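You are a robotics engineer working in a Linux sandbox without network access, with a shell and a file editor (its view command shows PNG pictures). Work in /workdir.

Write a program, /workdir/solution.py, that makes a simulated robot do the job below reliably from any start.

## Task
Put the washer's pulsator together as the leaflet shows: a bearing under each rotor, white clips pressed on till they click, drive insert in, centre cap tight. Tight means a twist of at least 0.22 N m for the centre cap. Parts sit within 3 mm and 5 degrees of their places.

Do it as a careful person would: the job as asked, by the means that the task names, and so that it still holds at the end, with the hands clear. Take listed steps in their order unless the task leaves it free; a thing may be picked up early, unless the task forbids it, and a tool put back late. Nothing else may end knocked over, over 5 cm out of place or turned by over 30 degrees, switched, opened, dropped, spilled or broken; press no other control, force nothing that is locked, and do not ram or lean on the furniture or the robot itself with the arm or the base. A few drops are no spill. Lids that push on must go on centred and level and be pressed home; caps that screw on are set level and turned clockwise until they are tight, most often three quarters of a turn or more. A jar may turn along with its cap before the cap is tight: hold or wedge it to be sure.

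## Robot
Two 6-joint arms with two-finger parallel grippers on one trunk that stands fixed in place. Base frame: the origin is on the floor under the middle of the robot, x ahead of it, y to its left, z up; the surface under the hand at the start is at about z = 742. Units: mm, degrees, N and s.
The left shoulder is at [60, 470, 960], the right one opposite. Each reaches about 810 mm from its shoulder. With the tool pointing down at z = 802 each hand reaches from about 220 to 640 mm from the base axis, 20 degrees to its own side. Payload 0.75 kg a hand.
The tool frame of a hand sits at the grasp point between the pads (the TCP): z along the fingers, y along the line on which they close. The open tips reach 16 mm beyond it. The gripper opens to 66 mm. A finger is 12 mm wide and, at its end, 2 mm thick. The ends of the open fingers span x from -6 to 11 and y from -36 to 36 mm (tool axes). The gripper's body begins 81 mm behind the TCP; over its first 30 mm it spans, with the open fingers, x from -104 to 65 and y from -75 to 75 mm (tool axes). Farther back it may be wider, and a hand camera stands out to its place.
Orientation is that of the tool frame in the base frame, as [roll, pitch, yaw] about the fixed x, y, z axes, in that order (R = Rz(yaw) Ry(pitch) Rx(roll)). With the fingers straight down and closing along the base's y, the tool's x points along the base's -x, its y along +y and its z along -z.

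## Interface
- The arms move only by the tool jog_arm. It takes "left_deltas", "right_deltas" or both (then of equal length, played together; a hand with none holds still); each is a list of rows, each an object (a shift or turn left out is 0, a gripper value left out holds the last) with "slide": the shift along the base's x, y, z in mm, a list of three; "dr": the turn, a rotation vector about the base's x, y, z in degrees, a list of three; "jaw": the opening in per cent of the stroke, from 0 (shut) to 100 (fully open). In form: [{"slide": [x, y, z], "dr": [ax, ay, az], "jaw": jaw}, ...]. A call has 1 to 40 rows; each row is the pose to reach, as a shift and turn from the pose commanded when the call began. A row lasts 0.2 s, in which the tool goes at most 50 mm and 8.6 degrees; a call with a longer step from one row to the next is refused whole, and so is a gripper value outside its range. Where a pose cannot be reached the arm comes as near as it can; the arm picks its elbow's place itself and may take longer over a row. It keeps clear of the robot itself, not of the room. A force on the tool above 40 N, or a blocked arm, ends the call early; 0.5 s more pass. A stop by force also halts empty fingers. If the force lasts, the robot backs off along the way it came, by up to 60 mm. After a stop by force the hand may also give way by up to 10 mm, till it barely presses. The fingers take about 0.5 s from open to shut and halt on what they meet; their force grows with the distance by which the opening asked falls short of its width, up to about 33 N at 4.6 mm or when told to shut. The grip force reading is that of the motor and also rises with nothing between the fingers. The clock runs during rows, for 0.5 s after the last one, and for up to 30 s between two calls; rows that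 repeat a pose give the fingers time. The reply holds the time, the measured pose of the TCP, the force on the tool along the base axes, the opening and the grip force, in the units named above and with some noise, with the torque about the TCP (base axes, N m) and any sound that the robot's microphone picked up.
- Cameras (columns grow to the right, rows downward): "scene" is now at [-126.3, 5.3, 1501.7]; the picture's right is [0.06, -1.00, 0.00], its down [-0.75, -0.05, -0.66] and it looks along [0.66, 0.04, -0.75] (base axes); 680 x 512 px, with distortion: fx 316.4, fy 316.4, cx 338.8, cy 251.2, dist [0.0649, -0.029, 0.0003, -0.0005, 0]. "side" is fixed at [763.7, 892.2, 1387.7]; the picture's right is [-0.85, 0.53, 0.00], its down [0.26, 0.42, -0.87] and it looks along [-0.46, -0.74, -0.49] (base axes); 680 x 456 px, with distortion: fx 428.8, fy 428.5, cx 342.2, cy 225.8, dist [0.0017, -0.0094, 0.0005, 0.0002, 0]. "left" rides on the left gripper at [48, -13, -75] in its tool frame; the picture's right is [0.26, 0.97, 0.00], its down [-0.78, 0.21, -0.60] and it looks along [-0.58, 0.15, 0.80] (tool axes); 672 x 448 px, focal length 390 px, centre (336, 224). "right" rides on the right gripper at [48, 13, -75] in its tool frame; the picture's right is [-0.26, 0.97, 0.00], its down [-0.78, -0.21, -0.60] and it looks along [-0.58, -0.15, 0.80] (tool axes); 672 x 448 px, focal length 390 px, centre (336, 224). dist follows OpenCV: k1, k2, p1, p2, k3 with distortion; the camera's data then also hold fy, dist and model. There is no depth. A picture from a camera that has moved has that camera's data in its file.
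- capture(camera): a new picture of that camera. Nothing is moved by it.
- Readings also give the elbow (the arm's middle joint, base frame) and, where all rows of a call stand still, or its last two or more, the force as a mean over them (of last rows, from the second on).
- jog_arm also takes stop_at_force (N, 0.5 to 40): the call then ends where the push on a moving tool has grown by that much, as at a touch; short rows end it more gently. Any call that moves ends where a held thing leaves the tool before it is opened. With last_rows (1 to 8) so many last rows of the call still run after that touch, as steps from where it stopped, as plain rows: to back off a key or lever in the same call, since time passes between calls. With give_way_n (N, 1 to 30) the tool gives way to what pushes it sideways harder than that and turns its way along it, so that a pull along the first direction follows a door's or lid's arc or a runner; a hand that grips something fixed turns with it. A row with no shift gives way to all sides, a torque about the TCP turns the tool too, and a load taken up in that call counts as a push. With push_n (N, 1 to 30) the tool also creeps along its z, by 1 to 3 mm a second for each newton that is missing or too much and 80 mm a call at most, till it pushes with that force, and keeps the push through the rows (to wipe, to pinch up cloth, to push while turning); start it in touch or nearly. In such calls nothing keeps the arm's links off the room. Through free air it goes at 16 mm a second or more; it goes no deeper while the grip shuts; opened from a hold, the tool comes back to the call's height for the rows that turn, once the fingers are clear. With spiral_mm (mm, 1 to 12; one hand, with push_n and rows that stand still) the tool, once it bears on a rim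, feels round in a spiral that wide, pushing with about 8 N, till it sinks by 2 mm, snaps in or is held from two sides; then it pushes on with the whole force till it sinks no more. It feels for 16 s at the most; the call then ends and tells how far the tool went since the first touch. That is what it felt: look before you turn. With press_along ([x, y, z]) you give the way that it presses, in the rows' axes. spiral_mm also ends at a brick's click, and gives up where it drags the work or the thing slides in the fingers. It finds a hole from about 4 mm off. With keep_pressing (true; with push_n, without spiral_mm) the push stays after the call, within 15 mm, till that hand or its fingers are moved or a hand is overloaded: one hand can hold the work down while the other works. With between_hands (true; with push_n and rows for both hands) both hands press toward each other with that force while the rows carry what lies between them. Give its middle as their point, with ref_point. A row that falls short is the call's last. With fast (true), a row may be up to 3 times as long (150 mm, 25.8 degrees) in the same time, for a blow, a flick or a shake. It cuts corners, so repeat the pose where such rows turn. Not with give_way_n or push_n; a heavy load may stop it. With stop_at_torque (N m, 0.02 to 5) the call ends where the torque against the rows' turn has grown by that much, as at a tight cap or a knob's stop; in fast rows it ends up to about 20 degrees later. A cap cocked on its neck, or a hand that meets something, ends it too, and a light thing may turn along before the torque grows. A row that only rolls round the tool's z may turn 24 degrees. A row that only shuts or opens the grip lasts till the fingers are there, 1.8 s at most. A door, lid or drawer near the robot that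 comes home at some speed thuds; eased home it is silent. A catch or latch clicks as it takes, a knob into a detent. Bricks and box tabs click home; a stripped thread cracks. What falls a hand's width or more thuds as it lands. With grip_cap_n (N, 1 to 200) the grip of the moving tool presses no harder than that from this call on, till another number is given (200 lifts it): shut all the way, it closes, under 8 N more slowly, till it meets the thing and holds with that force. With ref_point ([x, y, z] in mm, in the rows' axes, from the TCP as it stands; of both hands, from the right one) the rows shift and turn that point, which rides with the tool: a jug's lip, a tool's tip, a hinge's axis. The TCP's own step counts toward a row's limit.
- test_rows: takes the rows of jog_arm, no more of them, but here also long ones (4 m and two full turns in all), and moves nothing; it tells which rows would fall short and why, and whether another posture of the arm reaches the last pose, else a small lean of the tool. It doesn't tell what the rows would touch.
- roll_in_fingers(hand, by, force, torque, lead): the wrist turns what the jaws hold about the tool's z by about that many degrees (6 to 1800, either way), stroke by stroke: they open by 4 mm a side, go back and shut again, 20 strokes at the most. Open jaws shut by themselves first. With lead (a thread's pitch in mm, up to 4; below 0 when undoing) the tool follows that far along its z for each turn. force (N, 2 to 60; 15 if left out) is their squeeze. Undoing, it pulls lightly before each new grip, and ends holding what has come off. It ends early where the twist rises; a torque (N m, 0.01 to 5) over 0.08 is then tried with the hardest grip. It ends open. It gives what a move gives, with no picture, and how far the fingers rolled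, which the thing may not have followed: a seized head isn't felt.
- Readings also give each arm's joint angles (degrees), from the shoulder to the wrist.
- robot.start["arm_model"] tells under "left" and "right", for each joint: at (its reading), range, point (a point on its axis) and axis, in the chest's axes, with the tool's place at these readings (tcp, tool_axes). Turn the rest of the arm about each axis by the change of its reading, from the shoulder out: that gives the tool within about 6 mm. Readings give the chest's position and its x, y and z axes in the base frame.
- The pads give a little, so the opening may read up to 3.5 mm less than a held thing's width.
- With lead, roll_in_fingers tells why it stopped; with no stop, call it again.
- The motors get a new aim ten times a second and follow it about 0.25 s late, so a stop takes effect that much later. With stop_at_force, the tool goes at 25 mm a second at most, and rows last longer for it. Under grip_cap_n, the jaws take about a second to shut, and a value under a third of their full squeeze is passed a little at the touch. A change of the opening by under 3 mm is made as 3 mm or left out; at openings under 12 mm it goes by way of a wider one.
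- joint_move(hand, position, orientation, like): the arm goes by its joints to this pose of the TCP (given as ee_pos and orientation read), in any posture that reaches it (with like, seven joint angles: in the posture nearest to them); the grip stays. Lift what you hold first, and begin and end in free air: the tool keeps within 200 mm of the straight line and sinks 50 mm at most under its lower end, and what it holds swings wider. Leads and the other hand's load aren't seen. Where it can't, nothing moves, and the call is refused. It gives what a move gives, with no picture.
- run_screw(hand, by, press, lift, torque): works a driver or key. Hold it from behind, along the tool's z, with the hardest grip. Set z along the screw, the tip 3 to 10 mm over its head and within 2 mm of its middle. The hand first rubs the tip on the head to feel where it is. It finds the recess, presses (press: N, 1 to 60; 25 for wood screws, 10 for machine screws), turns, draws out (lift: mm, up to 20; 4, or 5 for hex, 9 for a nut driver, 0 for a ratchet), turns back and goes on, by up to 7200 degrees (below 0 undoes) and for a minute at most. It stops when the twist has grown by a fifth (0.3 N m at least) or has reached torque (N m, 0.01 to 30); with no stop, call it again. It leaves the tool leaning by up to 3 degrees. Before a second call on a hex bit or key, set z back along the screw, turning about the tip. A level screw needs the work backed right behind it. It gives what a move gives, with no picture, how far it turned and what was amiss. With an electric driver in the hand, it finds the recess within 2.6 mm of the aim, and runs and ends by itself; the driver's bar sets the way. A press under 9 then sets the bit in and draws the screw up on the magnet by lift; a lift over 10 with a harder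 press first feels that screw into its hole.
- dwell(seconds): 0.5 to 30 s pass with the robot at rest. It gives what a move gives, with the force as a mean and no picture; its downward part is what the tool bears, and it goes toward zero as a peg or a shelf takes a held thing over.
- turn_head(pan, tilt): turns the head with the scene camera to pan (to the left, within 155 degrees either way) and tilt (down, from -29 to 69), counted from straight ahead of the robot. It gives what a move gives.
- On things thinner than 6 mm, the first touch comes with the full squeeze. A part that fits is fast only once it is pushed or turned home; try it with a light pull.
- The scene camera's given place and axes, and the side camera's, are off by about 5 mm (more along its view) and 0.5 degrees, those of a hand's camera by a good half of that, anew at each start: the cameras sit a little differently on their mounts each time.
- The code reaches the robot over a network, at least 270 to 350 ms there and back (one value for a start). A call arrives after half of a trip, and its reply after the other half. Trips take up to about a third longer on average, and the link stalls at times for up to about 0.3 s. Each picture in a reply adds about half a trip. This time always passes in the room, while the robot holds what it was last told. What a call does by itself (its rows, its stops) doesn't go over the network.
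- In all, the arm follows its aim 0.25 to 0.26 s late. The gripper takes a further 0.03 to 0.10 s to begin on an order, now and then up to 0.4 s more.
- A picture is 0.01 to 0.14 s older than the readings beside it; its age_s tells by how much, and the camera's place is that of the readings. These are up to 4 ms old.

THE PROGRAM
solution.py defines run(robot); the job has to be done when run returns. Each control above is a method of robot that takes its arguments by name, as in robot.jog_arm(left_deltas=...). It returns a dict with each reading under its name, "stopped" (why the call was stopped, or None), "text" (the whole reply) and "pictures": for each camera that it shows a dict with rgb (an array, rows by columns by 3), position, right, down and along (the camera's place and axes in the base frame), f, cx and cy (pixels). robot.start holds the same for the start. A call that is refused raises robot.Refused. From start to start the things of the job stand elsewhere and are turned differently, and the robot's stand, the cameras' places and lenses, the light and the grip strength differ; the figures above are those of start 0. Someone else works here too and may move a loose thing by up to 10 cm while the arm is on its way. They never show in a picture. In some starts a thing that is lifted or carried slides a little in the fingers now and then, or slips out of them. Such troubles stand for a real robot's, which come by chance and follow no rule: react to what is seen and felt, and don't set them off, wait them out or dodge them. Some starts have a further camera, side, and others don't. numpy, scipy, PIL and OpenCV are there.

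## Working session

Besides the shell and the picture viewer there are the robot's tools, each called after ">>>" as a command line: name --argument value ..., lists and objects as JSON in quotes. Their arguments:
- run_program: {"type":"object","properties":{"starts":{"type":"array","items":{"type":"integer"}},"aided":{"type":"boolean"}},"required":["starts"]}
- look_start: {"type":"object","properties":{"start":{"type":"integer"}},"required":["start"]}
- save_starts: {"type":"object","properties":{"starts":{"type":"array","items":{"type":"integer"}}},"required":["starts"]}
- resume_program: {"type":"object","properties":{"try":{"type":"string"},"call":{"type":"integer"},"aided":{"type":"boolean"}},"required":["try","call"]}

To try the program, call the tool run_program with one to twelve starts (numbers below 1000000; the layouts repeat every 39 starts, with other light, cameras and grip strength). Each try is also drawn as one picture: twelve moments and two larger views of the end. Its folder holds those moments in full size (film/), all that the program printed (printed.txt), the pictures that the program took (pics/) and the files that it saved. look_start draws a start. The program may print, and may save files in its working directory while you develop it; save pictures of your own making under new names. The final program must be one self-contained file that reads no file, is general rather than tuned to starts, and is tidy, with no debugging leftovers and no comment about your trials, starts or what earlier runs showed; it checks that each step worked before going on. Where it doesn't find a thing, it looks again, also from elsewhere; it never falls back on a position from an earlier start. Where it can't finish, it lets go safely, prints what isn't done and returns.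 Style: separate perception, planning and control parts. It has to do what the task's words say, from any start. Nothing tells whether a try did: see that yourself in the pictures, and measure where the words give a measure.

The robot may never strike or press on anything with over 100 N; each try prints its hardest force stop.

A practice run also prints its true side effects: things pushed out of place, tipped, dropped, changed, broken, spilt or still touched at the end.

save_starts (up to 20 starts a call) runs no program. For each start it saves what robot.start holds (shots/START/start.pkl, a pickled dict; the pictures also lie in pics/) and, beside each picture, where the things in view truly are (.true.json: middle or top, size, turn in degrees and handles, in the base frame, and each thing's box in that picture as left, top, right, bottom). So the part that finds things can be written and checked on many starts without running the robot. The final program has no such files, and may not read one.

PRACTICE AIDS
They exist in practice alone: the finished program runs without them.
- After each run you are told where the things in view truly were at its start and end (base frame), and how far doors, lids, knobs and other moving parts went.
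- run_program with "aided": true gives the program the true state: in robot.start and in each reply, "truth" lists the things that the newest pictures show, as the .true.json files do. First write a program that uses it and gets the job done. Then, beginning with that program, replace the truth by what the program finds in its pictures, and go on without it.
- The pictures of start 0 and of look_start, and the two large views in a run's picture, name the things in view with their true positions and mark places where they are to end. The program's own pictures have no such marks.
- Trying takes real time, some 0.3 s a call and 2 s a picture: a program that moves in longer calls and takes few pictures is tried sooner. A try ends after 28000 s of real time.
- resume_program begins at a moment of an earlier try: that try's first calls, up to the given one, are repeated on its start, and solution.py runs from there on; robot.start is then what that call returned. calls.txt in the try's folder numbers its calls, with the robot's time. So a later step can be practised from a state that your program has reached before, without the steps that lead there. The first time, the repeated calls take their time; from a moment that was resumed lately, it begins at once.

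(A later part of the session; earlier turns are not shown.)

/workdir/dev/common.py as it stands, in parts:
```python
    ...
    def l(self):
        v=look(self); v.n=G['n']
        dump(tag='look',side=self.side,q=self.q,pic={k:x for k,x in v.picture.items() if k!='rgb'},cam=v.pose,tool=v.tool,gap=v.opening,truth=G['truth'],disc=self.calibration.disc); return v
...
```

```bash
cd /workdir && cat src/10_camera.py src/15_outline.py src/20_calib.py; cat dev/common.py dev/build.sh dev/seg.sh dev/brief.sh dev/x14.py dev/fits.py
```

```text
# ======================================================================================
# Perception
# ======================================================================================

class View:
    """A picture with the pose of its camera (axes: right, down, along); for a hand's, also of tool and fingers."""

    def __init__(self, picture, pose=None, tool=None, opening=None):
        self.picture, self.tool, self.opening = picture, tool, opening
        self.rgb = picture["rgb"]
        if pose is None:
            u, _, vt = np.linalg.svd(np.column_stack([picture[k] for k in ("right", "down", "along")]))
            pose = Pose(picture["position"], u @ vt)
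        self.pose = pose
        self.focal = np.array([picture["f"], picture.get("fy", picture["f"])], float)
        self.centre = np.array([picture["cx"], picture["cy"]], float) - 0.5
        self.bulge = tuple(picture.get("dist", (0.0, 0.0)))[:2]

    def at(self, pose):
        return View(self.picture, pose)

    def project(self, points):
        local = (points - self.pose.p) @ self.pose.R
        u = local[..., :2] / np.maximum(local[..., 2:], 1.0)
        if any(self.bulge):
            r2 = np.minimum((u ** 2).sum(-1, keepdims=True), 2.6)
            u = u * (1 + self.bulge[0] * r2 + self.bulge[1] * r2 ** 2)
        return u * self.focal + self.centre

    def rays(self, pixels):
        """Lines of sight through pixels of a picture without distortion."""
        u = (np.asarray(pixels, float) - self.centre) / self.focal
        return np.concatenate([u, np.ones_like(u[..., :1])], -1) @ self.pose.R.T

    def on_level(self, pixels, z):
        rays = self.rays(pixels)
        return self.pose.p + rays * (z - self.pose.p[2]) / np.minimum(rays[..., 2:], -1e-3)

    def inside(self, pixels, margin=0.0):
        return ((pixels >= margin) & (pixels <= np.array(self.rgb.shape[1::-1]) - 1 - margin)).all(-1)

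    def shows(self, points):
        """Which points lie in the picture and not behind a finger."""
        shown = self.inside(self.project(points), 3.0)
        if self.tool is None:
            return shown
        eye, local = self.tool.inverse() @ self.pose.p, self.tool.inverse() @ points
        for finger in (1, -1):
            near, far = (outside_finger(end, finger, self.opening) - 0.6 for end in (eye, local))
            crossing = near / (near - far + 1e-9)
            enters = np.where(near > far, crossing, 0).max(-1)
            leaves = np.where(near > far, 1, crossing).min(-1)
            shown &= enters >= leaves
        return shown

    @cached_property
    def tones(self):
        """Lightness and two colour differences on a logarithmic scale."""
        logs = np.log(cv2.GaussianBlur(self.rgb.astype(np.float32), (0, 0), 0.8) + 25)
        return logs @ np.float32([[0.33, 0.6, -0.5], [0.34, 0, 1], [0.33, -0.6, -0.5]])

    @cached_property
    def edges(self):
        """Sharp edges as vectors up to length one, pointing at twice the angle of the edge's normal."""
        fine = self.tones - cv2.GaussianBlur(self.tones, (0, 0), 4)
        gx, gy, fx, fy = (cv2.Sobel(image, -1, i, 1 - i, scale=1 / 8) for image in (self.tones, fine) for i in (1, 0))
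        power = np.maximum((gx * fx + gy * fy).sum(2), 0)
        scale = power / (power + 0.016 ** 2) / ((gx * gx + gy * gy).sum(2) + 1e-9)
        return np.dstack([(gx * gx - gy * gy).sum(2), 2 * (gx * gy).sum(2)]) * scale[..., None]


def sample(image, pixels):
    """The image's values on a two-dimensional array of pixel positions."""
    pixels = np.clip(pixels, -1e4, 1e4).astype(np.float32)
    return cv2.remap(image, pixels, None, cv2.INTER_LINEAR, borderMode=cv2.BORDER_REPLICATE)


def disk(diameter):
    return cv2.getStructuringElement(cv2.MORPH_ELLIPSE, (int(diameter) | 1,) * 2)


# ---- The disc ------------------------------------------------------------------------

def dot_pattern():
    """The drain holes in the disc's face: eight rings, left blank around the ribs and pegs."""
    dots = np.vstack([circle(r, 0.0, 3 * round(2 * np.pi * r / 34.5), 60.0) for r in 46 + 11.5 * np.arange(8)])
    off_rib = np.radians(wrap(np.degrees(np.arctan2(dots[:, 1], dots[:, 0])) - 60, 120))
    from_rib = np.hypot(dots[:, 0], dots[:, 1]) * np.abs(np.sin(off_rib))
    return dots[(from_rib > 17) & (cKDTree(PEGS).query(dots)[0] > 38)]


DOTS = dot_pattern()
DOT_TREE = cKDTree(DOTS)


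def spot_disc(view, height):
    """Rough pose of the disc in an overview, as a white round on an oblong of wood; or None."""
    cell = 5.0
    gx, gy = np.meshgrid(np.arange(0, 1100, cell), np.arange(-1000, 1000, cell), indexing="ij")
    pixels = view.project(np.dstack([gx, gy, np.full_like(gx, height)]))
    top = sample(view.rgb, pixels).astype(np.float32) * view.inside(pixels)[..., None]
    warmth = (top[..., 0] - top[..., 2]) / (top.max(2) + 20)
    wood = np.clip((warmth - 0.14) / 0.12, 0, 1) * (top[..., 0] > 110)
    white = (1 - wood) * np.clip((top.min(2) - 110) / 70, 0, 1)
    face = disk(2 * DISC_RADIUS / cell).astype(np.float32)
    whiteness = cv2.filter2D(white, -1, face / face.sum())
    kx, ky = np.mgrid[-95:96, -95:96] * cell
    best = (0.0, None)
    for yaw in np.arange(-60, 60, 1.5):
        local = np.dstack([kx, ky]) @ rot(Z * yaw)[:2, :2]
        beyond = (np.abs(local) - BOARD_HALF * 0.96).max(2)
        middle = np.hypot(kx, ky) < DISC_RADIUS
        board = (beyond < 0) & ~middle
        kernel = (board - 0.5 * ((beyond > 10) & (beyond < 40)) - 2.0 * middle) / board.sum()
        score = cv2.filter2D(wood, -1, kernel.astype(np.float32)) * whiteness
        at = np.unravel_index(score.argmax(), score.shape)
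        if score[at] > best[0]:
            best = (score[at], Pose([gx[at], gy[at], height], rot(Z * yaw)))
    return best[1] if best[0] > 0.2 else None


def find_dots(rgb):
    """Middles of small dark spots on a light ground."""
    grey = cv2.GaussianBlur(rgb.astype(np.float32).mean(2), (0, 0), 0.8)
    ground = cv2.morphologyEx(grey, cv2.MORPH_CLOSE, np.ones((21, 21), np.uint8))
    depth = (1 - grey / np.maximum(ground, 1)) * (ground > 70)
    found = np.empty((0, 2))
    for level in (0.3, 0.14):
        count, labels, boxes, _ = cv2.connectedComponentsWithStats((depth > level).astype(np.uint8))
        x, y, w, h, area = boxes.T
        keep = np.flatnonzero((area >= 4) & (np.maximum(w, h) <= 24) & (area >= 0.5 * w * h) & (x > 1) & (y > 1)
                              & (x + w < rgb.shape[1] - 1) & (y + h < rgb.shape[0] - 1))
        if len(keep):
            new = np.array(ndimage.center_of_mass(depth - level + 0.02, labels, keep))[:, ::-1]
            found = np.vstack([found, new[cKDTree(found).query(new)[0] > 4] if len(found) else new])
    return found


def _camera_from_dots(view, pixels, dots, guess, doubt):
    """Gauss-Newton steps for the camera's pose, drawn lightly toward the guess."""
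    pose, u = view.pose, (pixels - view.centre) / view.focal
    pull = np.diag(np.repeat([1 / doubt, 300 / doubt], 3) ** 2) * (0.5 / view.focal[0]) ** 2
    for _ in range(2):
        local = pose.inverse() @ dots
        x, y, w, o = local[:, 0] / local[:, 2], local[:, 1] / local[:, 2], 1 / local[:, 2], np.zeros(len(dots))
        jac = np.vstack([np.column_stack([-w, o, x * w, x * y, -1 - x * x, y]),
                         np.column_stack([o, -w, y * w, 1 + y * y, -x * y, -x])])
        back = pose.inverse() @ guess
        step = np.linalg.solve(jac.T @ jac + pull, jac.T @ np.r_[u[:, 0] - x, u[:, 1] - y]
                               + pull @ np.r_[back.p, np.radians(rotvec(back.R))])
        pose = pose @ Pose(step[:3], rot(np.degrees(step[3:])))
    return view.at(pose)


def camera_over_disc(view, disc, doubt):
    """The hand camera's pose in the disc's frame, from the dots; or None.

    doubt (mm) is how far the disc may appear from where the view's pose would put it.
    """
    guess = view.at(disc.inverse() @ view.pose)
    pixels = find_dots(view.rgb)
    pixels = pixels[np.linalg.norm(guess.on_level(pixels, 0.0), axis=1) < DISC_RADIUS + doubt]
    if len(pixels) < 12:
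        return None
    flat = guess.on_level(pixels, 0.0)
    irregular = np.abs(cKDTree(flat).query(flat, 5)[0][:, 1:] - 11.8).max(1)
    fits = []
    for seed in np.argsort(irregular + np.linalg.norm(flat - guess.pose.p, axis=1) / 100)[:12:4]:
        spread = np.linalg.norm(flat - flat[seed], axis=1)
        for match in DOT_TREE.query_ball_point(flat[seed], doubt):
            fit = guess.at(guess.pose.shifted(DOTS[match] - flat[seed]))
            for radius, slack in ((20, 3), (35, 3), (60, 3), (100, 3), (160, 2.5), (400, 2), (400, 1), (400, 0.5)):
                miss, nearest = DOT_TREE.query(fit.on_level(pixels, 0.0))
                good = (miss < slack) & (spread < radius)
                if good.sum() < 4:
                    break
                fit = _camera_from_dots(fit, pixels[good], DOTS[nearest[good]], guess.pose, doubt / 2)
            else:
                fits.append((int(good.sum()), fit.pose))
    if not fits:
        return None
    count, pose = max(fits, key=lambda fit: fit[0])
    rival = max((n for n, other in fits if pose.gap_to(other)[0] > 4), default=0)
    lead = 1.0 if pose.gap_to(guess.pose)[0] < 5 else 1.3
    return pose if count >= max(12, lead * rival, 0.3 * len(pixels)) else None


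# ---- Outlines ------------------------------------------------------------------------

def straight_edge(a, b, faces=(None, None), sharp=True, spacing=2.5):
    """Short pieces of an edge, each a row: middle, run, the normals of its two faces, and whether it is sharp."""
    count = max(1, round(norm(b - a) / spacing))
    normals = [np.zeros(3) if face is None else face for face in faces]
    return [np.r_[a + (i + 0.5) / count * (b - a), (b - a) / count, normals[0], normals[1], sharp]
            for i in range(count)]


def turned_edges(profile, creases, sides=36):
    """Edges of a solid turned from a profile of (radius, z); those not named as creases show only in silhouette."""
    rings = np.array([circle(radius, z, sides) for radius, z in profile])
    ahead = np.roll(rings, -1, 1)
    faces = np.cross(ahead[:-1] - rings[1:], ahead[1:] - rings[:-1])
    faces = np.concatenate([[np.tile(-Z, (sides, 1))], faces / np.linalg.norm(faces, axis=2, keepdims=True),
                            [np.tile(Z, (sides, 1))]])
    pieces = []
    for i, k in np.ndindex(len(rings), sides):
        pieces += straight_edge(rings[i, k], ahead[i, k], faces[i:i + 2, k], i in creases)
        if i:
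            pieces += straight_edge(rings[i - 1, k], rings[i, k], faces[i, [k - 1, k]], sides <= 6)
    return pieces


def hole_edge(radius, z, face):
    rim = circle(radius, z, 20)
    return [piece for k in range(20) for piece in straight_edge(rim[k - 1], rim[k], (face, face))]


class Outline:
    """The edges of a solid, to be matched with pictures."""

    def __init__(self, pieces):
        self.pieces = np.array(pieces)
        self.points, self.runs, self.face_a, self.face_b, sharp = np.split(self.pieces, [3, 6, 9, 12], 1)
        self.sharp = sharp[:, 0] > 0

    def above(self, level):
        return Outline(self.pieces[self.points[:, 2] > level])

    def trace(self, view, pose):
        """The pieces that a view shows: their points, pixels, normals in the picture and lengths in pixels."""
        sight = pose.inverse() @ view.pose.p - self.points
        a, b = (sight * self.face_a).sum(1) >= 0, (sight * self.face_b).sum(1) >= 0
        facing = (a != b) | (a & self.sharp)
        points, runs = pose @ self.points[facing], self.runs[facing] @ pose.R.T
        shown = view.shows(points)
        pixels = view.project(points[shown])
        along = view.project(points[shown] + runs[shown]) - pixels
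        lengths = np.linalg.norm(along, axis=1) + 1e-9
        return points[shown], pixels, along[:, ::-1] * (1, -1) / lengths[:, None], lengths

    def match(self, view, pose, shifts=((0.0, 0.0),), edges=None):
        """For each shift in the picture, the share of the outline that lies on edges."""
        _, pixels, normals, lengths = self.trace(view, pose)
        if len(pixels) < 6:
            return np.zeros(len(shifts))
        found = sample(view.edges if edges is None else edges, np.asarray(shifts)[:, None] + pixels)
        doubled = np.column_stack([normals[:, 0] ** 2 - normals[:, 1] ** 2, 2 * normals.prod(1)])
        return (found * doubled).sum(2) @ lengths / lengths.sum()

    def slide(self, view, poses, reach, keep_height=False):
        """Each pose moved across the view, by up to reach (mm), to its best match; the best comes first."""
        scale = view.focal[0] / (view.pose.inverse() @ poses[0].p)[2]
        blur = max(1.0, 0.6 * scale)
        edges = cv2.GaussianBlur(view.edges, (0, 0), blur)
        steps = np.arange(-reach * scale, reach * scale + 1, 1.4 * blur)
        shifts = np.dstack(np.meshgrid(steps, steps)).reshape(-1, 2)
        found = []
        for pose in poses:
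            scores = self.match(view, pose, shifts, edges)
            moved = pose.p + view.pose.R[:, :2] @ shifts[scores.argmax()] / scale
            if keep_height:
                moved = view.on_level(view.project(moved), pose.p[2])
            found.append((scores.max(), Pose(moved, pose.R)))
        return [pose for _, pose in sorted(found, key=lambda item: -item[0])]

    def _pulls(self, view, pose, reach):
        """For each piece: how it moves with the pose, how far off the nearest edge lies, and its weight."""
        points, pixels, normals, lengths = self.trace(view, pose)
        if not len(points):
            return np.empty((0, 8))
        steps = np.arange(-reach - 1, reach + 1.1, 0.25)
        tones = sample(view.tones, pixels[:, None] + normals[:, None] * steps[:, None])
        slope = ndimage.gaussian_filter1d(np.linalg.norm(tones[:, 6:] - tones[:, :-6], axis=2) / 1.5, 1.5)
        middle, steps = slope[:, 1:-1], steps[4:-4]
        merit = ((middle > slope[:, :-2]) & (middle >= slope[:, 2:])) * middle ** 2 / (middle ** 2 + 0.035 ** 2)
        best = (merit * (1 - 0.4 * (steps / reach) ** 2)).argmax(1)
        moves = np.column_stack([((view.project(points + 0.1 * e) - pixels) * normals).sum(1) * 10 for e in np.eye(3)])
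        return np.column_stack([moves, np.radians(np.cross(points - pose.p, moves)), steps[best],
                                merit[np.arange(len(best)), best] * np.minimum(lengths / 8, 1)])

    def fit(self, views, pose, expected, spread, axes=np.eye(3), reaches=(7, 5, 3, 2)):
        """Draws a pose onto the edges. spread: how far it may be from the expected one, along and about the axes."""
        frame = np.kron(np.eye(2), axes)
        hold = frame @ np.diag(1 / np.square(spread)) @ frame.T
        for reach in reaches:
            pulls = np.vstack([self._pulls(view, pose, reach) for view in views])
            jac, miss, step = pulls[:, :6], pulls[:, 6], np.zeros(6)
            back = hold @ np.r_[expected.p - pose.p, rotvec(expected.R @ pose.R.T)]
            for slack in (reach, reach / 2, reach / 4):
                weighted = jac.T * pulls[:, 7] / (1 + ((miss - jac @ step) / slack) ** 2)
                step = np.linalg.solve(weighted @ jac + hold, weighted @ miss + back)
            pose = Pose(pose.p + step[:3], rot(step[3:]) @ pose.R)
        return pose


def find_fingertips(views):
    """Where the middle of the open fingertips lies in the camera's frame, from pictures with unlike backgrounds."""
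    pieces = []
    for finger in (1, -1):
        def corner(back, x, y):
            bounds = finger_section(back)
            return np.array([bounds[x], finger * (views[0].opening / 2 + bounds[y]), FINGERTIPS[2] - back]) - FINGERTIPS
        pieces += (straight_edge(corner(0, 0, 2), corner(0, 1, 2), spacing=1.5)
                   + straight_edge(corner(1, 0, 2), corner(36, 0, 2)) + straight_edge(corner(1, 1, 3), corner(27, 1, 3)))
    fingers = Outline(pieces)
    blend = View({**views[0].picture, "rgb": np.mean([view.rgb for view in views], 0)}, Pose())
    expected = views[0].pose.inverse() @ views[0].tool @ Pose(FINGERTIPS)
    rough = fingers.slide(blend, [expected.shifted(Z * depth) for depth in (-4, 0, 4)], 8.0)[0]
    return fingers.fit([blend], rough, expected, (4, 4, 4, 0.4, 0.4, 0.4), reaches=(10, 7, 5, 3, 2)).p


# ---- Calibration ---------------------------------------------------------------------

class ArmErrors:
    """How an arm differs from its readings: joint offsets, sag, and the camera's seat on its mount."""

    SPREAD = np.array([2, 1.5, 1.5, 3, 3, 3, 0.6, 0.4, 3, 3, 3, 0.3, 0.3, 0.3])

    def __init__(self, side, mount, values=None):
        self.side, self.given_mount = side, mount
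        self.values = np.zeros(len(self.SPREAD)) if values is None else values
        self.mount = Pose(mount.p + self.values[8:11], rot(self.values[11:14]) @ mount.R)

    def offsets(self, q):
        upper, fore = np.sin(np.radians([q[1] + UPPER_ARM_CRANK, q[1] + q[2]]))
        hand = np.sin(np.radians(q[1] + q[2] + q[4] * np.cos(np.radians(q[3]))))
        loads = np.array([0.65 * upper + 0.35 * fore + 0.1 * hand, 0.8 * fore + 0.25 * hand]) - 0.7
        return self.values[:6] + np.r_[0, self.values[6:8] * loads, 0, 0, 0]

    def tool(self, q):
        """Where the tool truly is at these readings."""
        return forward(self.side, q + self.offsets(q))

    def readings(self, tool):
        """The readings at which the tool truly has this pose."""
        q = inverse(self.side, tool)
        return q - self.offsets(q - self.values[:6])


class Calibration:
    """Estimates the disc's pose and both arms' errors from hand-camera sightings of the disc."""

    def __init__(self, mounts):
        self.errors = {side: ArmErrors(side, mounts[side]) for side in SIDES}
        self.sightings = []
        self.fingertips = {}
        self.rough_disc = self.disc = None

    def start_at(self, rough_disc):
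        self.rough_disc = self.disc = rough_disc
        self.sightings = []

    def _unpack(self, x):
        disc = Pose(self.rough_disc.p + x[:3], rot(Z * x[3]) @ self.rough_disc.R)
        return disc, {side: ArmErrors(side, self.errors[side].given_mount, values)
                      for side, values in zip(SIDES, np.split(x[4:], 2))}

    def _misfit(self, x):
        disc, errors = self._unpack(x)
        terms = [x / np.r_[25, 25, 15, 4, ArmErrors.SPREAD, ArmErrors.SPREAD]]
        for side, q, camera in self.sightings:
            seen = errors[side].tool(q) @ errors[side].mount @ camera.inverse()
            terms += [(seen.p - disc.p) / 0.6, rotvec(seen.R @ disc.R.T) / 0.12]
        terms += [(errors[side].mount @ seen - FINGERTIPS) / 0.12 for side, seen in self.fingertips.items()]
        return np.concatenate(terms)

    def solve(self):
        yaw = rotvec(self.disc.R @ self.rough_disc.R.T)[2]
        x = np.concatenate([self.disc.p - self.rough_disc.p, [yaw]] + [self.errors[side].values for side in SIDES])
        self.disc, self.errors = self._unpack(least_squares(self._misfit, x, loss="soft_l1", f_scale=3, max_nfev=15).x)


import pickle, time
np.set_printoptions(suppress=True,linewidth=200,precision=2)
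LOG=open('log.txt','w'); DUMP=open('D.pkl','wb'); G={'n':0,'truth':None,'t':0}
def log(*a): print(f"{G['n']:4d}",*[round(x,2) if isinstance(x,float) else x for x in a],file=LOG,flush=True)
def dump(**k): pickle.dump(dict(n=G['n'],**{a:(b.p,b.R) if isinstance(b,Pose) else b for a,b in k.items()}),DUMP); DUMP.flush()
def _wrap():
    call,look=Link.call,Arm.look
    def c(self,name,**k):
        G['n']+=1; r=call(self,name,**k)
        if name=='capture': G['truth']=r.get('truth')
        else:
            G['t']=r.get('t',G['t'])
            extra=[l for l in r['text'].split('\n') if l and not l.startswith(('left_','right_','chest','head','t:','stops so far')) and 'joints allow' not in l]
            if extra: log('  !!',extra)
        return r
    def l(self):
        v=look(self); v.n=G['n']
        dump(tag='look',side=self.side,q=self.q,pic={k:x for k,x in v.picture.items() if k!='rgb'},cam=v.pose,tool=v.tool,gap=v.opening,truth=G['truth'],disc=self.calibration.disc); return v
    Link.call,Arm.look=c,l
_wrap()
NAMES={'rotor bearing':BEARING,'small rotor':ROTOR,'rotor clip':CLIP,'drive insert':INSERT,'centre cap':CAP}
def true_near(kind,p):
    l=[t for t in G['truth'] or [] if NAMES.get(t['name']) is kind]
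    if not l: return None
    t=min(l,key=lambda t:norm(t['centre']-p)); return t['centre'],t['yaw'],t.get('tilt',0),t['foot_top_z']
def rel(ps,ref): d=ref.inverse()@ps; return d.p,rotvec(d.R)
def true_disc():
    for t in G['truth'] or []:
        if t['name']=='pulsator disc': G['disc']=Pose(t['centre'][:2]+[t['foot_top_z'][0]+24.7],rot(Z*(t['yaw']+90)))
    return G.get('disc')
def true_on(seat):
    d=true_disc()
    if d is None: return None
    t=true_near(seat.kind,d@seat.place)
    return t and (d.inverse()@np.array(t[0])-seat.pose(0).p,t[2])
def log_part(tag,part,disc):
    if part is None: return log(tag,None)
    t=true_near(part.kind,part.pose.p); dump(tag='fit',kind=part.kind.name,pose=part.pose,what=tag)
    log(tag,part.kind.name,(disc.inverse()@part.pose.p).round(),'tilt',round(angle_between(part.pose.axis,Z)),part.match,t and ('err',(true_disc()@disc.inverse()@part.pose.p-t[0]).round(),t[2]))
def log_hand(kind,v,e,kept,moved,took):
    t=true_near(kind,e.p)
    log('hand',(kept.p-e.p)@v.tool.R,kind.outline.match(v,kept)[0],'MOVED' if took else 'free',(moved.p-e.p)@v.tool.R,rotvec(moved.R@e.R.T)@v.tool.R,kind.outline.match(v,moved)[0],'gap',v.opening,t and ((t[0]-e.p).round(1),t[2]))
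    dump(tag='fit',kind=kind.name,pose=moved if took else kept,what='hand',expected=e)
def finish(w,todo):
    if w.disc is not None:
        w.look_at(w.disc.p,260,slant=35)
        for s in SEATS: log('END',s.name,true_on(s))
    log('RESULT',[s.name for s in todo],G['t'])
def resumed(robot,done=0):
    r=robot.dwell(seconds=0.5); G['n']+=3
    r['pictures']={s:robot.capture(camera=s)['pictures'][s] for s in SIDES}; robot.start=r
    w=Workplace(robot); w.find_disc()
    for s in SEATS[:done]: w.fitted[s]=Part(s.kind,w.disc@s.pose(s.home))
    return w,Fitter(w)
#!/bin/sh
# build.sh final | build.sh [harness files]
cd /workdir
if [ "$1" = final ]; then cat src/*.py | grep -v '#dev$' > solution.py; else cat src/*.py dev/common.py "$@" > solution.py; fi
python3 -m py_compile solution.py && wc -l solution.py
awk -v a=$2 -v b=$3 '$1>=a && $1<=b' /workdir/runs/$1/log.txt | grep -v '!!' | sed 's/array//g' | sh /workdir/dev/brief.sh ${4:-130}
tr -s ' ' | sed -E 's/\.0([],])/\1/g; s/([0-9])\.([] ])/\1\2/g; s/(\.[0-9])[0-9]/\1/g; s/\[ /[/g; s/ \]/]/g' | cut -c1-${1:-170}
def run(robot):
    w,f=resumed(robot,2); seat=SEATS[2]; level=w.examine(seat); pr=Arm.press
    def p(a,pose,push,**k):
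        pr(a,pose,push,**k); a.look(); Rr=rot(Z*heading(pose.p-SHOULDER[a.side])); t=true_on(seat); log('X',round(-push[2]),(a.pose.p-pose.p)@Rr,(a.force@Rr).round(),t[0][2],t[1])
    Arm.press=p
    for rep in range(3):
        try: f.press_home(seat,level)
        except Trouble as e: log('X stop'); f.recover()
        level=w.examine(seat); log('X level',level)
        if level is None or level<1: break
from rd import *
def fits(run,what=None,lo=0,hi=1e9):
    last=None
    for d in records(run):
        if d['tag']=='look': last=d
        elif d['tag']=='fit' and (what is None or d['what'] in what) and lo<=d['n']<=hi: yield d,view_of(run,last)
if __name__=='__main__':
    ims=[]
    for a in sys.argv[1:]:
        run,what,lo,hi=a.split(':')
        for d,v in fits(run.replace('_','_start'),what.split(',') if what else None,int(lo),int(hi)):
            k=BYNAME[d['kind']]; ps=P(d['pose']); ims.append(crop(v,[(k,ps)],(k.radius*2+30)*390/(v.pose.inverse()@ps.p)[2],240,text=f"{run} {d['what']} {k.outline.match(v,ps)[0]:.2f}"))
    sheet(ims[:20],'a',min(5,len(ims)))
```

```bash
cd /workdir && ls runs | tail -30; ls runs/018_start69 runs/018_start69/film | head -50; ls tmp | head -40; grep -h '!!' runs/018_start*/log.txt | cut -c1-300 | head -20
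```

```text
013_start11
013_start29
013_start4
014_start11
014_start4
015_start11
015_start4
016_start11
016_start29
017_start39
017_start41
017_start42
017_start45
017_start47
017_start53
017_start54
017_start56
017_start57
017_start62
017_start68
017_start71
018_start50
018_start52
018_start69
019_start52
020_start69
021_start52
022_start52
023_start52
024_start69
runs/018_start69:
D.pkl
calls.txt
film
film.png
log.txt
pics
printed.txt
solution.py

runs/018_start69/film:
00_0s.png
01_46s.png
02_126s.png
03_229s.png
04_371s.png
05_708s.png
06_878s.png
07_1202s.png
08_1480s.png
09_1823s.png
10_2487s.png
11_2625s.png
V.pkl
a.png
b.png
c.png
fing.pkl
m.png
m2.png
p.png
p0.txt
p1.txt
 468   !! ['stopped in row 4 (left hand): the force on the tool passed its limit at 40 N (the readings are from after the stop); the commanded pose is now the measured one']
 592   !! ['stopped in row 2 (left hand): the force on the tool passed its limit at 44 N (the readings are from after the stop); the commanded pose is now the measured one']
 616   !! ['stopped in row 4 (left hand): the force on the tool passed its limit at 40 N (the readings are from after the stop); the commanded pose is now the measured one']
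 341   !! ['stopped in row 3 (left hand): the force on the tool passed its limit at 42 N (the readings are from after the stop); the commanded pose is now the measured one']
 366   !! ['stopped in row 4 (left hand): the force on the tool passed its limit at 41 N (the readings are from after the stop); the commanded pose is now the measured one']
 423   !! ['stopped in row 5 (left hand): the force on the tool passed its limit at 41 N (the readings are from after the stop); the commanded pose is now the measured one']
 448   !! ['stopped in row 5 (left hand): the force on the tool passed its limit at 40 N (the readings are from after the stop); the commanded pose is now the measured one']
 529   !! ['stopped in row 4 (left hand): the force on the tool passed its limit at 40 N (the readings are from after the stop); the commanded pose is now the measured one']
 467   !! ['stopped in row 5 (right hand): the force on the tool passed its limit at 46 N (the readings are from after the stop); the commanded pose is now the measured one']
1029   !! ['stopped in row 3 (right hand): the force on the tool passed its limit at 42 N (the readings are from after the stop); the commanded pose is now the measured one']
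1076   !! ['stopped in row 5 (right hand): the force on the tool passed its limit at 40 N (the readings are from after the stop); the commanded pose is now the measured one']
1099   !! ['stopped in row 5 (right hand): the force on the tool passed its limit at 40 N (the readings are from after the stop); the commanded pose is now the measured one']
1147   !! ['stopped in row 3 (right hand): the force on the tool passed its limit at 40 N (the readings are from after the stop); the commanded pose is now the measured one']
1171   !! ['stopped in row 4 (right hand): the force on the tool passed its limit at 41 N (the readings are from after the stop); the commanded pose is now the measured one']
1195   !! ['stopped in row 4 (right hand): the force on the tool passed its limit at 40 N (the readings are from after the stop); the commanded pose is now the measured one']
1220   !! ['stopped in row 3 (right hand): the force on the tool passed its limit at 40 N (the readings are from after the stop); the commanded pose is now the measured one']
1255   !! ['stopped in row 5 (right hand): the force on the tool passed its limit at 40 N (the readings are from after the stop); the commanded pose is now the measured one']
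```

View /workdir/start0/pics/000_scene.png

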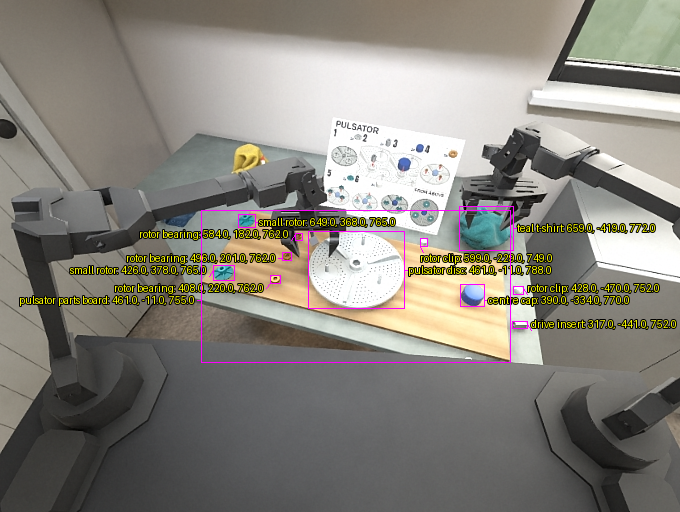

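```bash
cd /workdir && grep -il -E 'click|sound|thud' runs/*/calls.txt runs/*/printed.txt runs/*/log.txt | head; sed -n '995,1012p' runs/018_start69/calls.txt | cut -c1-220; sh dev/seg.sh 018_start69 975 1032 150
```

```text
995 2123.2 s jog_arm
996 2124.7 s jog_arm
997 2126.1 s jog_arm
998 2127.6 s jog_arm
999 2129.1 s jog_arm
1000 2130.6 s jog_arm
1001 2132.1 s jog_arm
1002 2133.6 s jog_arm
1003 2135.0 s jog_arm
1004 2136.9 s jog_arm
1005 2138.8 s jog_arm
1006 2140.1 s jog_arm
1007 2141.9 s jog_arm
1008 2144.4 s jog_arm
1009 2150.5 s jog_arm
1010 2150.9 s capture
1011 2157.5 s jog_arm
1012 2158.0 s capture
 976 again [0.1 1.4 1.4] [-0 0 -0] 0.9
 982 again [-0.3 -0.3 -1.7] [0 0 0] 0.9
 982 grasp miss [-0.5 0.3 1.7]
 988 again [0.0 0.2 0.0] [0 0 -0] 0.9
 988 grasp miss [0.0 0.5 0.4]
 989 gap 18.6
 991 hand [-0.0 0.0 -0.0] 0.8 free [-0.2 0.0 0.1] [0.1 -1.3 0.0] 0.8 gap 18.6 (([1.9, 1.6, 2.1]), 0)
 993 hand [0.0 0.2 0.0] 0.8 free [-0.6 0.1 -0.1] [0.1 -8.3 0.0] 0.8 gap 18.6 (([-0.8, 2.9, 1.3]), 0)
 993 sight [-0.4 0.5 -0.1] [0 0.0 0.0]
 999 come down [-0.6 0.2 0]
1003 lowered 31.4 [-1.1 -1.5 4.4] [0.2 0.4]
1004 nudged 31.2 [3.1 4.8 12.4] [0.9 0.1]
1005 nudged 31.1 [2.6 3.0 14.6] [0.4 -0.1]
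1010 sight [-0.5 0.0 -0.1] [-0.0 0.0 0.1]
1010 on seat far clip 30.9 0.8 TRUE (([-0.5, 0.1, 29.8]), 0)
1012 sight [-0.4 0.3 -0.1] [-0.0 0 0.0]
1018 come down [-0.9 0.2 -0]
1021 press 6.0 32.1 [0.6 2.5 9.8] [-0.5 0.2] 5.0
1022 press 9.0 31.2 [-1.9 -0.5 11.1] [-2.7 -1.0] 5.0
1023 press 12.0 30.9 [6.1 8.2 18.4] [-2.3 -0.8] 5.0
1024 press 15.0 30.9 [5.0 7.5 20.2] [-2.5 -1.0] 5.0
1025 press 18.0 30.9 [9.3 11.9 24.0] [-2.7 -1.1] 5.0
1026 press 21.0 30.5 [4.5 6.1 24.4] [-3.1 -1.8] 5.0
1027 press 24.0 30.4 [8.5 10.2 28.1] [-3.2 -1.8] 5.0
1028 press 27.0 30.4 [9.4 11.9 32.5] [-3.3 -2.0] 5.0
1029 TROUBLE the right arm stopped: stopped in row 3 (right hand): the force on the tool passed its limit at 42 N (the readings are from after the sto
```

```bash
cd /workdir && cat > solution.py <<'E'
import numpy as np
F=open('log.txt','w')
def show(tag,r):
    extra=[l for l in r['text'].split('\n') if l and not l.startswith(('left_','right_','chest','head p','t:'))]
    print(tag,r['right_ee_pos'],r.get('right_mean force') or r['right_force'],r['right_finger_gap'],extra,file=F,flush=True)
def tr(robot):
    r=robot.capture(camera='right')
    print('   ',[(t['name'],t['centre'],t['foot_top_z'],t.get('tilt')) for t in r['truth'] if t['name'] in('rotor clip','pulsator disc')],file=F,flush=True)
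def run(robot):
    r=robot.dwell(seconds=0.5); print(r['text'],[k for k in r],file=F)
    for i in range(12):
        r=robot.jog_arm(right_deltas=[{'slide':[0,0,-2.5]}]*3); show('down',r); tr(robot)
        if r['right_force'][2]>26: break
    print(r['text'],[k for k in r],file=F)
    for i in range(14):
        r=robot.jog_arm(right_deltas=[{'slide':[0,0,4]}]*3); show('up',r); tr(robot)
E
```

```text
(no output)
```

>>> resume_program --try "018_start69" --call 999 --aided true

```text
start 69: the program ran to its end; ended at 2185 s after 53 calls; force stops 1, the hardest at 46 N; side effects: rotor clip is still touched; picture: runs/025_start69/film.png
truly, at the start (base frame, mm): rotor bearing middle [344.0, 211.0, 759.0], turned -96.0 degrees; small rotor middle [516.0, 391.0, 762.0], turned -173.0 degrees; rotor bearing middle [433.0, 202.0, 759.0], turned -96.0 degrees; small rotor middle [352.0, 332.0, 762.0], turned 155.0 degrees; rotor bearing middle [523.0, 193.0, 759.0], turned -96.0 degrees; small rotor middle [626.0, 349.0, 760.0], turned -113.0 degrees; drive insert middle [361.0, -406.0, 765.0], turned -165.0 degrees; rotor clip middle [583.0, -211.0, 745.0], turned -111.0 degrees; rotor clip middle [240.0, -385.0, 757.0], turned 107.0 degrees; rotor clip middle [547.0, -294.0, 757.0], turned -83.0 degrees; centre cap middle [331.0, -198.0, 766.0], turned 75.0 degrees; pulsator disc middle [422.0, -13.0, 784.0], turned -96.0 degrees; pulsator parts board middle [422.0, -13.0, 752.0], turned -96.0 degrees
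truly, at the end (base frame, mm): rotor bearing middle [367.0, -83.0, 781.0], turned 109.0 degrees; small rotor middle [387.0, 68.0, 796.0], turned -93.0 degrees; rotor bearing middle [387.0, 69.0, 781.0], turned -62.0 degrees; small rotor middle [507.0, -24.0, 796.0], turned -51.0 degrees; rotor bearing middle [508.0, -25.0, 781.0], turned -36.0 degrees; small rotor middle [366.0, -83.0, 796.0], turned 148.0 degrees; rotor clip middle [583.0, -211.0, 745.0], turned -111.0 degrees; rotor clip middle [507.0, -25.0, 820.0], turned -80.0 degrees; rotor clip middle [545.0, -294.0, 757.0], turned -83.0 degrees; centre cap middle [420.0, -13.0, 794.0], turned -75.0 degrees; pulsator disc middle [420.0, -13.0, 784.0], turned -98.0 degrees; pulsator parts board middle [420.0, -13.0, 752.0], turned -96.0 degrees; pulsator leaflet middle [747.0, -62.0, 871.0], turned -102.0 degrees; teal t-shirt middle [664.0, -397.0, 768.0], its own corners (two of the hem, then the upper outer ends) [[720.0, -387.0, 740.0], [701.0, -448.0, 740.0], [662.0, -497.0, 740.0], [621.0, -376.0, 740.0]], the middle of its top edge [663.0, -451.0, 766.0], 21% lying open
```

```bash
cd /workdir && cut -c1-330 runs/025*/log.txt
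```

```text
t: 2131.1
left_ee_pos: [244.6, 523.4, 973.4]
left_orientation: [-178.4, -0.6, -179.6]
left_force: [2.4, 1.3, -0.4]
left_mean force: [2.7, 0.39, -0.07]
left_torque: [0.1, -0.11, -0.02]
left_finger_gap: 65.7
left_gripper_force: 0.0
left_joint angles: [-17.5, -29.2, 0.0, 134.2, 1.4, 76.0, -17.5]
left_elbow: [-29.8, 441.9, 1251.1]
right_ee_pos: [496.5, -21.0, 834.7]
right_orientation: [-178.6, -25.8, 21.6]
right_force: [-0.3, 0.8, 3.0]
right_mean force: [0.24, 0.83, 2.59]
right_torque: [-0.13, 0.16, -0.06]
right_finger_gap: 18.6
right_gripper_force: 33.2
right_joint angles: [49.1, 48.2, 0.0, 61.5, -14.2, 47.3, -145.3]
right_elbow: [231.8, -271.1, 1116.1]
chest position: [-0.0, -0.1, 959.9]
chest axes: [[1.0, 0.0, 0.0], [0.0, 1.0, 0.0], [0.0, 0.0, 1.0]]
head pan, tilt: [0.0, 48.0]
stops so far: 1, the hardest at 46 N ['stopped', 'text', 't', 'left_ee_pos', 'left_orientation', 'left_force', 'left_mean force', 'left_torque', 'left_finger_gap', 'left_gripper_force', 'left_joint angles', 'left_elbow', 'right_ee_pos', 'right_orientation', 'right_force', 'right_mean force', 'right_torque', 'right_finger_gap', '
down [496.9, -20.7, 832.4] [0.88, 1.36, 2.22] 18.6 ["right joints allow a turn about the tool's z of: [320.0, -30.0]", 'stops so far: 1, the hardest at 46 N']
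    [('rotor clip', [583.0, -211.0, 745.0], [739.0, 752.0], 0), ('rotor clip', [507.0, -20.0, 821.0], [814.0, 827.0], 0), ('rotor clip', [547.0, -293.0, 757.0], [751.0, 764.0], 0), ('pulsator disc', [422.0, -11.0, 784.0], [754.0, 814.0], 0)]
down [497.3, -20.8, 831.7] [2.83, 2.67, 4.2] 18.6 ["right joints allow a turn about the tool's z of: [320.0, -30.0]", 'stops so far: 1, the hardest at 46 N']
    [('rotor clip', [583.0, -211.0, 745.0], [739.0, 752.0], 0), ('rotor clip', [508.0, -20.0, 820.0], [813.0, 827.0], 0), ('rotor clip', [547.0, -293.0, 757.0], [751.0, 764.0], 0), ('pulsator disc', [422.0, -11.0, 784.0], [754.0, 814.0], 0)]
down [497.8, -20.6, 829.6] [2.02, 1.9, 3.29] 18.6 ["right joints allow a turn about the tool's z of: [320.0, -30.0]", 'stops so far: 1, the hardest at 46 N']
    [('rotor clip', [583.0, -211.0, 745.0], [739.0, 752.0], 0), ('rotor clip', [509.0, -20.0, 818.0], [811.0, 824.0], 0), ('rotor clip', [547.0, -293.0, 757.0], [751.0, 764.0], 0), ('pulsator disc', [422.0, -11.0, 784.0], [754.0, 814.0], 0)]
down [497.6, -20.9, 826.8] [0.47, -0.47, 2.81] 18.6 ["right joints allow a turn about the tool's z of: [320.0, -30.0]", 'stops so far: 1, the hardest at 46 N']
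    [('rotor clip', [583.0, -211.0, 745.0], [739.0, 752.0], 0), ('rotor clip', [509.0, -20.0, 815.0], [808.0, 822.0], 0), ('rotor clip', [547.0, -293.0, 757.0], [751.0, 764.0], 0), ('pulsator disc', [421.0, -11.0, 784.0], [754.0, 814.0], 0)]
down [497.6, -20.3, 826.7] [-0.51, -0.16, 4.8] 18.6 ["right joints allow a turn about the tool's z of: [320.0, -30.0]", 'stops so far: 1, the hardest at 46 N']
    [('rotor clip', [583.0, -211.0, 745.0], [739.0, 752.0], 0), ('rotor clip', [509.0, -20.0, 815.0], [808.0, 822.0], 0), ('rotor clip', [547.0, -293.0, 757.0], [751.0, 764.0], 0), ('pulsator disc', [421.0, -11.0, 784.0], [754.0, 814.0], 0)]
down [498.0, -20.2, 826.6] [-1.19, -1.15, 6.84] 18.6 ["right joints allow a turn about the tool's z of: [320.0, -30.0]", 'stops so far: 1, the hardest at 46 N']
    [('rotor clip', [583.0, -211.0, 745.0], [739.0, 752.0], 0), ('rotor clip', [509.0, -20.0, 815.0], [808.0, 822.0], 1), ('rotor clip', [547.0, -293.0, 757.0], [751.0, 764.0], 0), ('pulsator disc', [421.0, -11.0, 784.0], [754.0, 814.0], 0)]
down [499.0, -19.7, 826.4] [-0.47, 0.43, 10.79] 18.6 ["right joints allow a turn about the tool's z of: [320.0, -30.0]", 'stops so far: 1, the hardest at 46 N']
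    [('rotor clip', [583.0, -211.0, 745.0], [739.0, 752.0], 0), ('rotor clip', [510.0, -19.0, 815.0], [808.0, 822.0], 1), ('rotor clip', [547.0, -293.0, 757.0], [751.0, 764.0], 0), ('pulsator disc', [422.0, -11.0, 784.0], [754.0, 814.0], 0)]
down [499.4, -19.4, 826.2] [-1.38, -0.19, 12.49] 18.6 ["right joints allow a turn about the tool's z of: [320.0, -30.0]", 'stops so far: 1, the hardest at 46 N']
    [('rotor clip', [583.0, -211.0, 745.0], [739.0, 752.0], 0), ('rotor clip', [510.0, -19.0, 815.0], [808.0, 821.0], 1), ('rotor clip', [547.0, -293.0, 757.0], [751.0, 764.0], 0), ('pulsator disc', [422.0, -11.0, 784.0], [754.0, 814.0], 0)]
down [499.5, -19.3, 826.2] [-3.74, -3.63, 12.78] 18.6 ["right joints allow a turn about the tool's z of: [320.0, -30.0]", 'stops so far: 1, the hardest at 46 N']
    [('rotor clip', [583.0, -211.0, 745.0], [739.0, 752.0], 0), ('rotor clip', [510.0, -19.0, 815.0], [808.0, 822.0], 1), ('rotor clip', [547.0, -293.0, 757.0], [751.0, 764.0], 0), ('pulsator disc', [422.0, -11.0, 784.0], [754.0, 814.0], 0)]
down [499.7, -19.3, 826.0] [-5.79, -5.47, 14.79] 18.6 ["right joints allow a turn about the tool's z of: [320.0, -30.0]", 'stops so far: 1, the hardest at 46 N']
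    [('rotor clip', [583.0, -211.0, 745.0], [739.0, 752.0], 0), ('rotor clip', [511.0, -19.0, 815.0], [808.0, 821.0], 0), ('rotor clip', [547.0, -293.0, 757.0], [751.0, 764.0], 0), ('pulsator disc', [422.0, -11.0, 784.0], [754.0, 814.0], 0)]
down [499.8, -19.2, 825.9] [-7.75, -7.45, 16.68] 18.6 ["right joints allow a turn about the tool's z of: [320.0, -30.0]", 'stops so far: 1, the hardest at 46 N']
    [('rotor clip', [583.0, -211.0, 745.0], [739.0, 752.0], 0), ('rotor clip', [511.0, -19.0, 815.0], [808.0, 821.0], 0), ('rotor clip', [547.0, -293.0, 757.0], [751.0, 764.0], 0), ('pulsator disc', [422.0, -11.0, 784.0], [754.0, 814.0], 0)]
down [499.9, -19.0, 825.7] [-10.31, -9.95, 19.09] 18.6 ["right joints allow a turn about the tool's z of: [320.0, -30.0]", 'stops so far: 1, the hardest at 46 N']
    [('rotor clip', [583.0, -211.0, 745.0], [739.0, 752.0], 0), ('rotor clip', [511.0, -19.0, 815.0], [808.0, 821.0], 1), ('rotor clip', [547.0, -293.0, 757.0], [751.0, 764.0], 0), ('pulsator disc', [423.0, -11.0, 784.0], [754.0, 814.0], 0)]
t: 2155.1
left_ee_pos: [244.5, 523.4, 973.4]
left_orientation: [-178.4, -0.6, -179.6]
left_force: [2.9, 1.0, -0.3]
left_mean force: [2.96, 0.98, 0.02]
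left_torque: [0.03, -0.13, -0.02]
left_finger_gap: 65.7
left_gripper_force: 0.0
left_joint angles: [-17.5, -29.2, 0.0, 134.2, 1.4, 76.0, -17.5]
left_elbow: [-29.8, 441.9, 1251.1]
right_ee_pos: [499.9, -19.0, 825.7]
right_orientation: [-178.2, -27.2, 21.1]
right_force: [-9.9, -10.0, 18.8]
right_mean force: [-10.31, -9.95, 19.09]
right_torque: [-0.23, 0.1, -0.12]
right_finger_gap: 18.6
right_gripper_force: 33.5
right_joint angles: [49.1, 49.1, 0.0, 62.1, -15.4, 44.7, -143.8]
right_elbow: [233.9, -269.0, 1112.1]
right joints allow a turn about the tool's z of: [320.0, -30.0]
chest position: [-0.5, -0.3, 959.9]
chest axes: [[1.0, 0.0, 0.0006], [0.0, 1.0, 0.0003], [-0.0006, -0.0003, 1.0]]
head pan, tilt: [0.0, 48.0]
stops so far: 1, the hardest at 46 N ['stopped', 'text', 't', 'left_ee_pos', 'left_orientation', 'left_force', 'left_mean force', 'left_torque', 'left_finger_gap', 'left_gripper_force', 'left_joint angles', 'left_elbow', 'right_ee_pos', 'right_orientation', 'right_force', 'right_mean force', 'right_torque', 'right_finger_gap', '
up [499.9, -18.9, 825.7] [-11.23, -11.5, 18.17] 18.6 ["right joints allow a turn about the tool's z of: [320.0, -30.0]", 'stops so far: 1, the hardest at 46 N']
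    [('rotor clip', [583.0, -211.0, 745.0], [739.0, 752.0], 0), ('rotor clip', [511.0, -18.0, 815.0], [808.0, 821.0], 1), ('rotor clip', [547.0, -293.0, 757.0], [751.0, 764.0], 0), ('pulsator disc', [423.0, -11.0, 784.0], [754.0, 814.0], 0)]
up [499.9, -19.0, 825.7] [-10.12, -10.42, 17.49] 18.6 ["right joints allow a turn about the tool's z of: [320.0, -30.0]", 'stops so far: 1, the hardest at 46 N']
    [('rotor clip', [583.0, -211.0, 745.0], [739.0, 752.0], 0), ('rotor clip', [511.0, -18.0, 815.0], [808.0, 821.0], 1), ('rotor clip', [547.0, -292.0, 757.0], [751.0, 764.0], 0), ('pulsator disc', [423.0, -11.0, 784.0], [754.0, 814.0], 0)]
up [499.8, -19.0, 825.9] [-2.29, -1.79, 13.34] 18.6 ["right joints allow a turn about the tool's z of: [320.0, -30.0]", 'stops so far: 1, the hardest at 46 N']
    [('rotor clip', [583.0, -211.0, 745.0], [739.0, 752.0], 0), ('rotor clip', [511.0, -18.0, 815.0], [808.0, 821.0], 1), ('rotor clip', [547.0, -292.0, 757.0], [751.0, 764.0], 0), ('pulsator disc', [423.0, -11.0, 784.0], [754.0, 814.0], 0)]
up [499.6, -19.2, 826.0] [-1.63, -1.93, 10.57] 18.6 ["right joints allow a turn about the tool's z of: [320.0, -30.0]", 'stops so far: 1, the hardest at 46 N']
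    [('rotor clip', [583.0, -211.0, 745.0], [739.0, 752.0], 0), ('rotor clip', [510.0, -19.0, 815.0], [808.0, 821.0], 1), ('rotor clip', [547.0, -292.0, 757.0], [751.0, 764.0], 0), ('pulsator disc', [423.0, -11.0, 784.0], [754.0, 814.0], 0)]
up [499.2, -19.7, 826.2] [0.29, -0.38, 8.44] 18.6 ["right joints allow a turn about the tool's z of: [320.0, -30.0]", 'stops so far: 1, the hardest at 46 N']
    [('rotor clip', [583.0, -211.0, 745.0], [739.0, 752.0], 0), ('rotor clip', [510.0, -19.0, 815.0], [808.0, 822.0], 1), ('rotor clip', [547.0, -292.0, 757.0], [751.0, 764.0], 0), ('pulsator disc', [423.0, -11.0, 784.0], [754.0, 814.0], 0)]
up [499.1, -19.8, 826.3] [3.88, 3.9, 6.02] 18.6 ["right joints allow a turn about the tool's z of: [320.0, -30.0]", 'stops so far: 1, the hardest at 46 N']
    [('rotor clip', [583.0, -211.0, 745.0], [739.0, 752.0], 0), ('rotor clip', [510.0, -19.0, 815.0], [808.0, 822.0], 1), ('rotor clip', [547.0, -292.0, 757.0], [751.0, 764.0], 0), ('pulsator disc', [423.0, -11.0, 784.0], [754.0, 814.0], 0)]
up [498.2, -21.1, 826.7] [2.28, 1.33, 4.65] 18.6 ["right joints allow a turn about the tool's z of: [320.0, -30.0]", 'stops so far: 1, the hardest at 46 N']
    [('rotor clip', [583.0, -211.0, 745.0], [739.0, 752.0], 0), ('rotor clip', [509.0, -21.0, 815.0], [808.0, 822.0], 1), ('rotor clip', [547.0, -292.0, 757.0], [751.0, 764.0], 0), ('pulsator disc', [422.0, -12.0, 784.0], [754.0, 814.0], 0)]
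up [497.8, -22.1, 826.9] [3.38, 1.69, -1.54] 18.6 ["right joints allow a turn about the tool's z of: [320.0, -30.0]", 'stops so far: 1, the hardest at 46 N']
    [('rotor clip', [583.0, -211.0, 745.0], [739.0, 752.0], 0), ('rotor clip', [509.0, -21.0, 815.0], [808.0, 822.0], 2), ('rotor clip', [547.0, -292.0, 757.0], [751.0, 764.0], 0), ('pulsator disc', [422.0, -12.0, 784.0], [754.0, 814.0], 0)]
up [498.2, -23.9, 827.5] [2.82, 0.13, -3.94] 18.6 ["right joints allow a turn about the tool's z of: [320.0, -30.0]", 'stops so far: 1, the hardest at 46 N']
    [('rotor clip', [583.0, -211.0, 745.0], [739.0, 752.0], 0), ('rotor clip', [509.0, -23.0, 816.0], [809.0, 823.0], 2), ('rotor clip', [547.0, -293.0, 757.0], [751.0, 764.0], 0), ('pulsator disc', [422.0, -12.0, 784.0], [754.0, 814.0], 0)]
up [498.1, -24.0, 828.2] [5.45, 3.15, -4.37] 18.6 ["right joints allow a turn about the tool's z of: [320.0, -30.0]", 'stops so far: 1, the hardest at 46 N']
    [('rotor clip', [583.0, -211.0, 745.0], [739.0, 752.0], 0), ('rotor clip', [509.0, -23.0, 816.0], [809.0, 823.0], 2), ('rotor clip', [547.0, -293.0, 757.0], [751.0, 764.0], 0), ('pulsator disc', [422.0, -12.0, 784.0], [754.0, 814.0], 0)]
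up [497.7, -24.1, 828.8] [6.76, 4.48, -5.03] 18.6 ["right joints allow a turn about the tool's z of: [320.0, -30.0]", 'stops so far: 1, the hardest at 46 N']
    [('rotor clip', [583.0, -211.0, 745.0], [739.0, 752.0], 0), ('rotor clip', [509.0, -24.0, 817.0], [810.0, 824.0], 2), ('rotor clip', [546.0, -293.0, 757.0], [751.0, 764.0], 0), ('pulsator disc', [422.0, -12.0, 784.0], [754.0, 814.0], 0)]
up [497.3, -24.6, 829.5] [6.31, 4.35, -6.2] 18.6 ["right joints allow a turn about the tool's z of: [320.0, -30.0]", 'stops so far: 1, the hardest at 46 N']
    [('rotor clip', [583.0, -211.0, 745.0], [739.0, 752.0], 0), ('rotor clip', [508.0, -24.0, 818.0], [811.0, 825.0], 2), ('rotor clip', [546.0, -293.0, 757.0], [751.0, 764.0], 0), ('pulsator disc', [421.0, -12.0, 784.0], [754.0, 814.0], 0)]
up [496.7, -25.0, 830.9] [6.97, 4.43, -6.83] 18.6 ["right joints allow a turn about the tool's z of: [320.0, -30.0]", 'stops so far: 1, the hardest at 46 N']
    [('rotor clip', [583.0, -211.0, 745.0], [739.0, 752.0], 0), ('rotor clip', [508.0, -24.0, 819.0], [812.0, 826.0], 2), ('rotor clip', [545.0, -294.0, 757.0], [751.0, 764.0], 0), ('pulsator disc', [421.0, -13.0, 784.0], [754.0, 814.0], 0)]
up [496.8, -25.2, 831.6] [6.93, 4.88, -7.14] 18.6 ["right joints allow a turn about the tool's z of: [320.0, -30.0]", 'stops so far: 1, the hardest at 46 N']
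    [('rotor clip', [583.0, -211.0, 745.0], [739.0, 752.0], 0), ('rotor clip', [507.0, -25.0, 820.0], [813.0, 827.0], 3), ('rotor clip', [545.0, -294.0, 757.0], [751.0, 764.0], 0), ('pulsator disc', [420.0, -13.0, 784.0], [754.0, 814.0], 0)]
```

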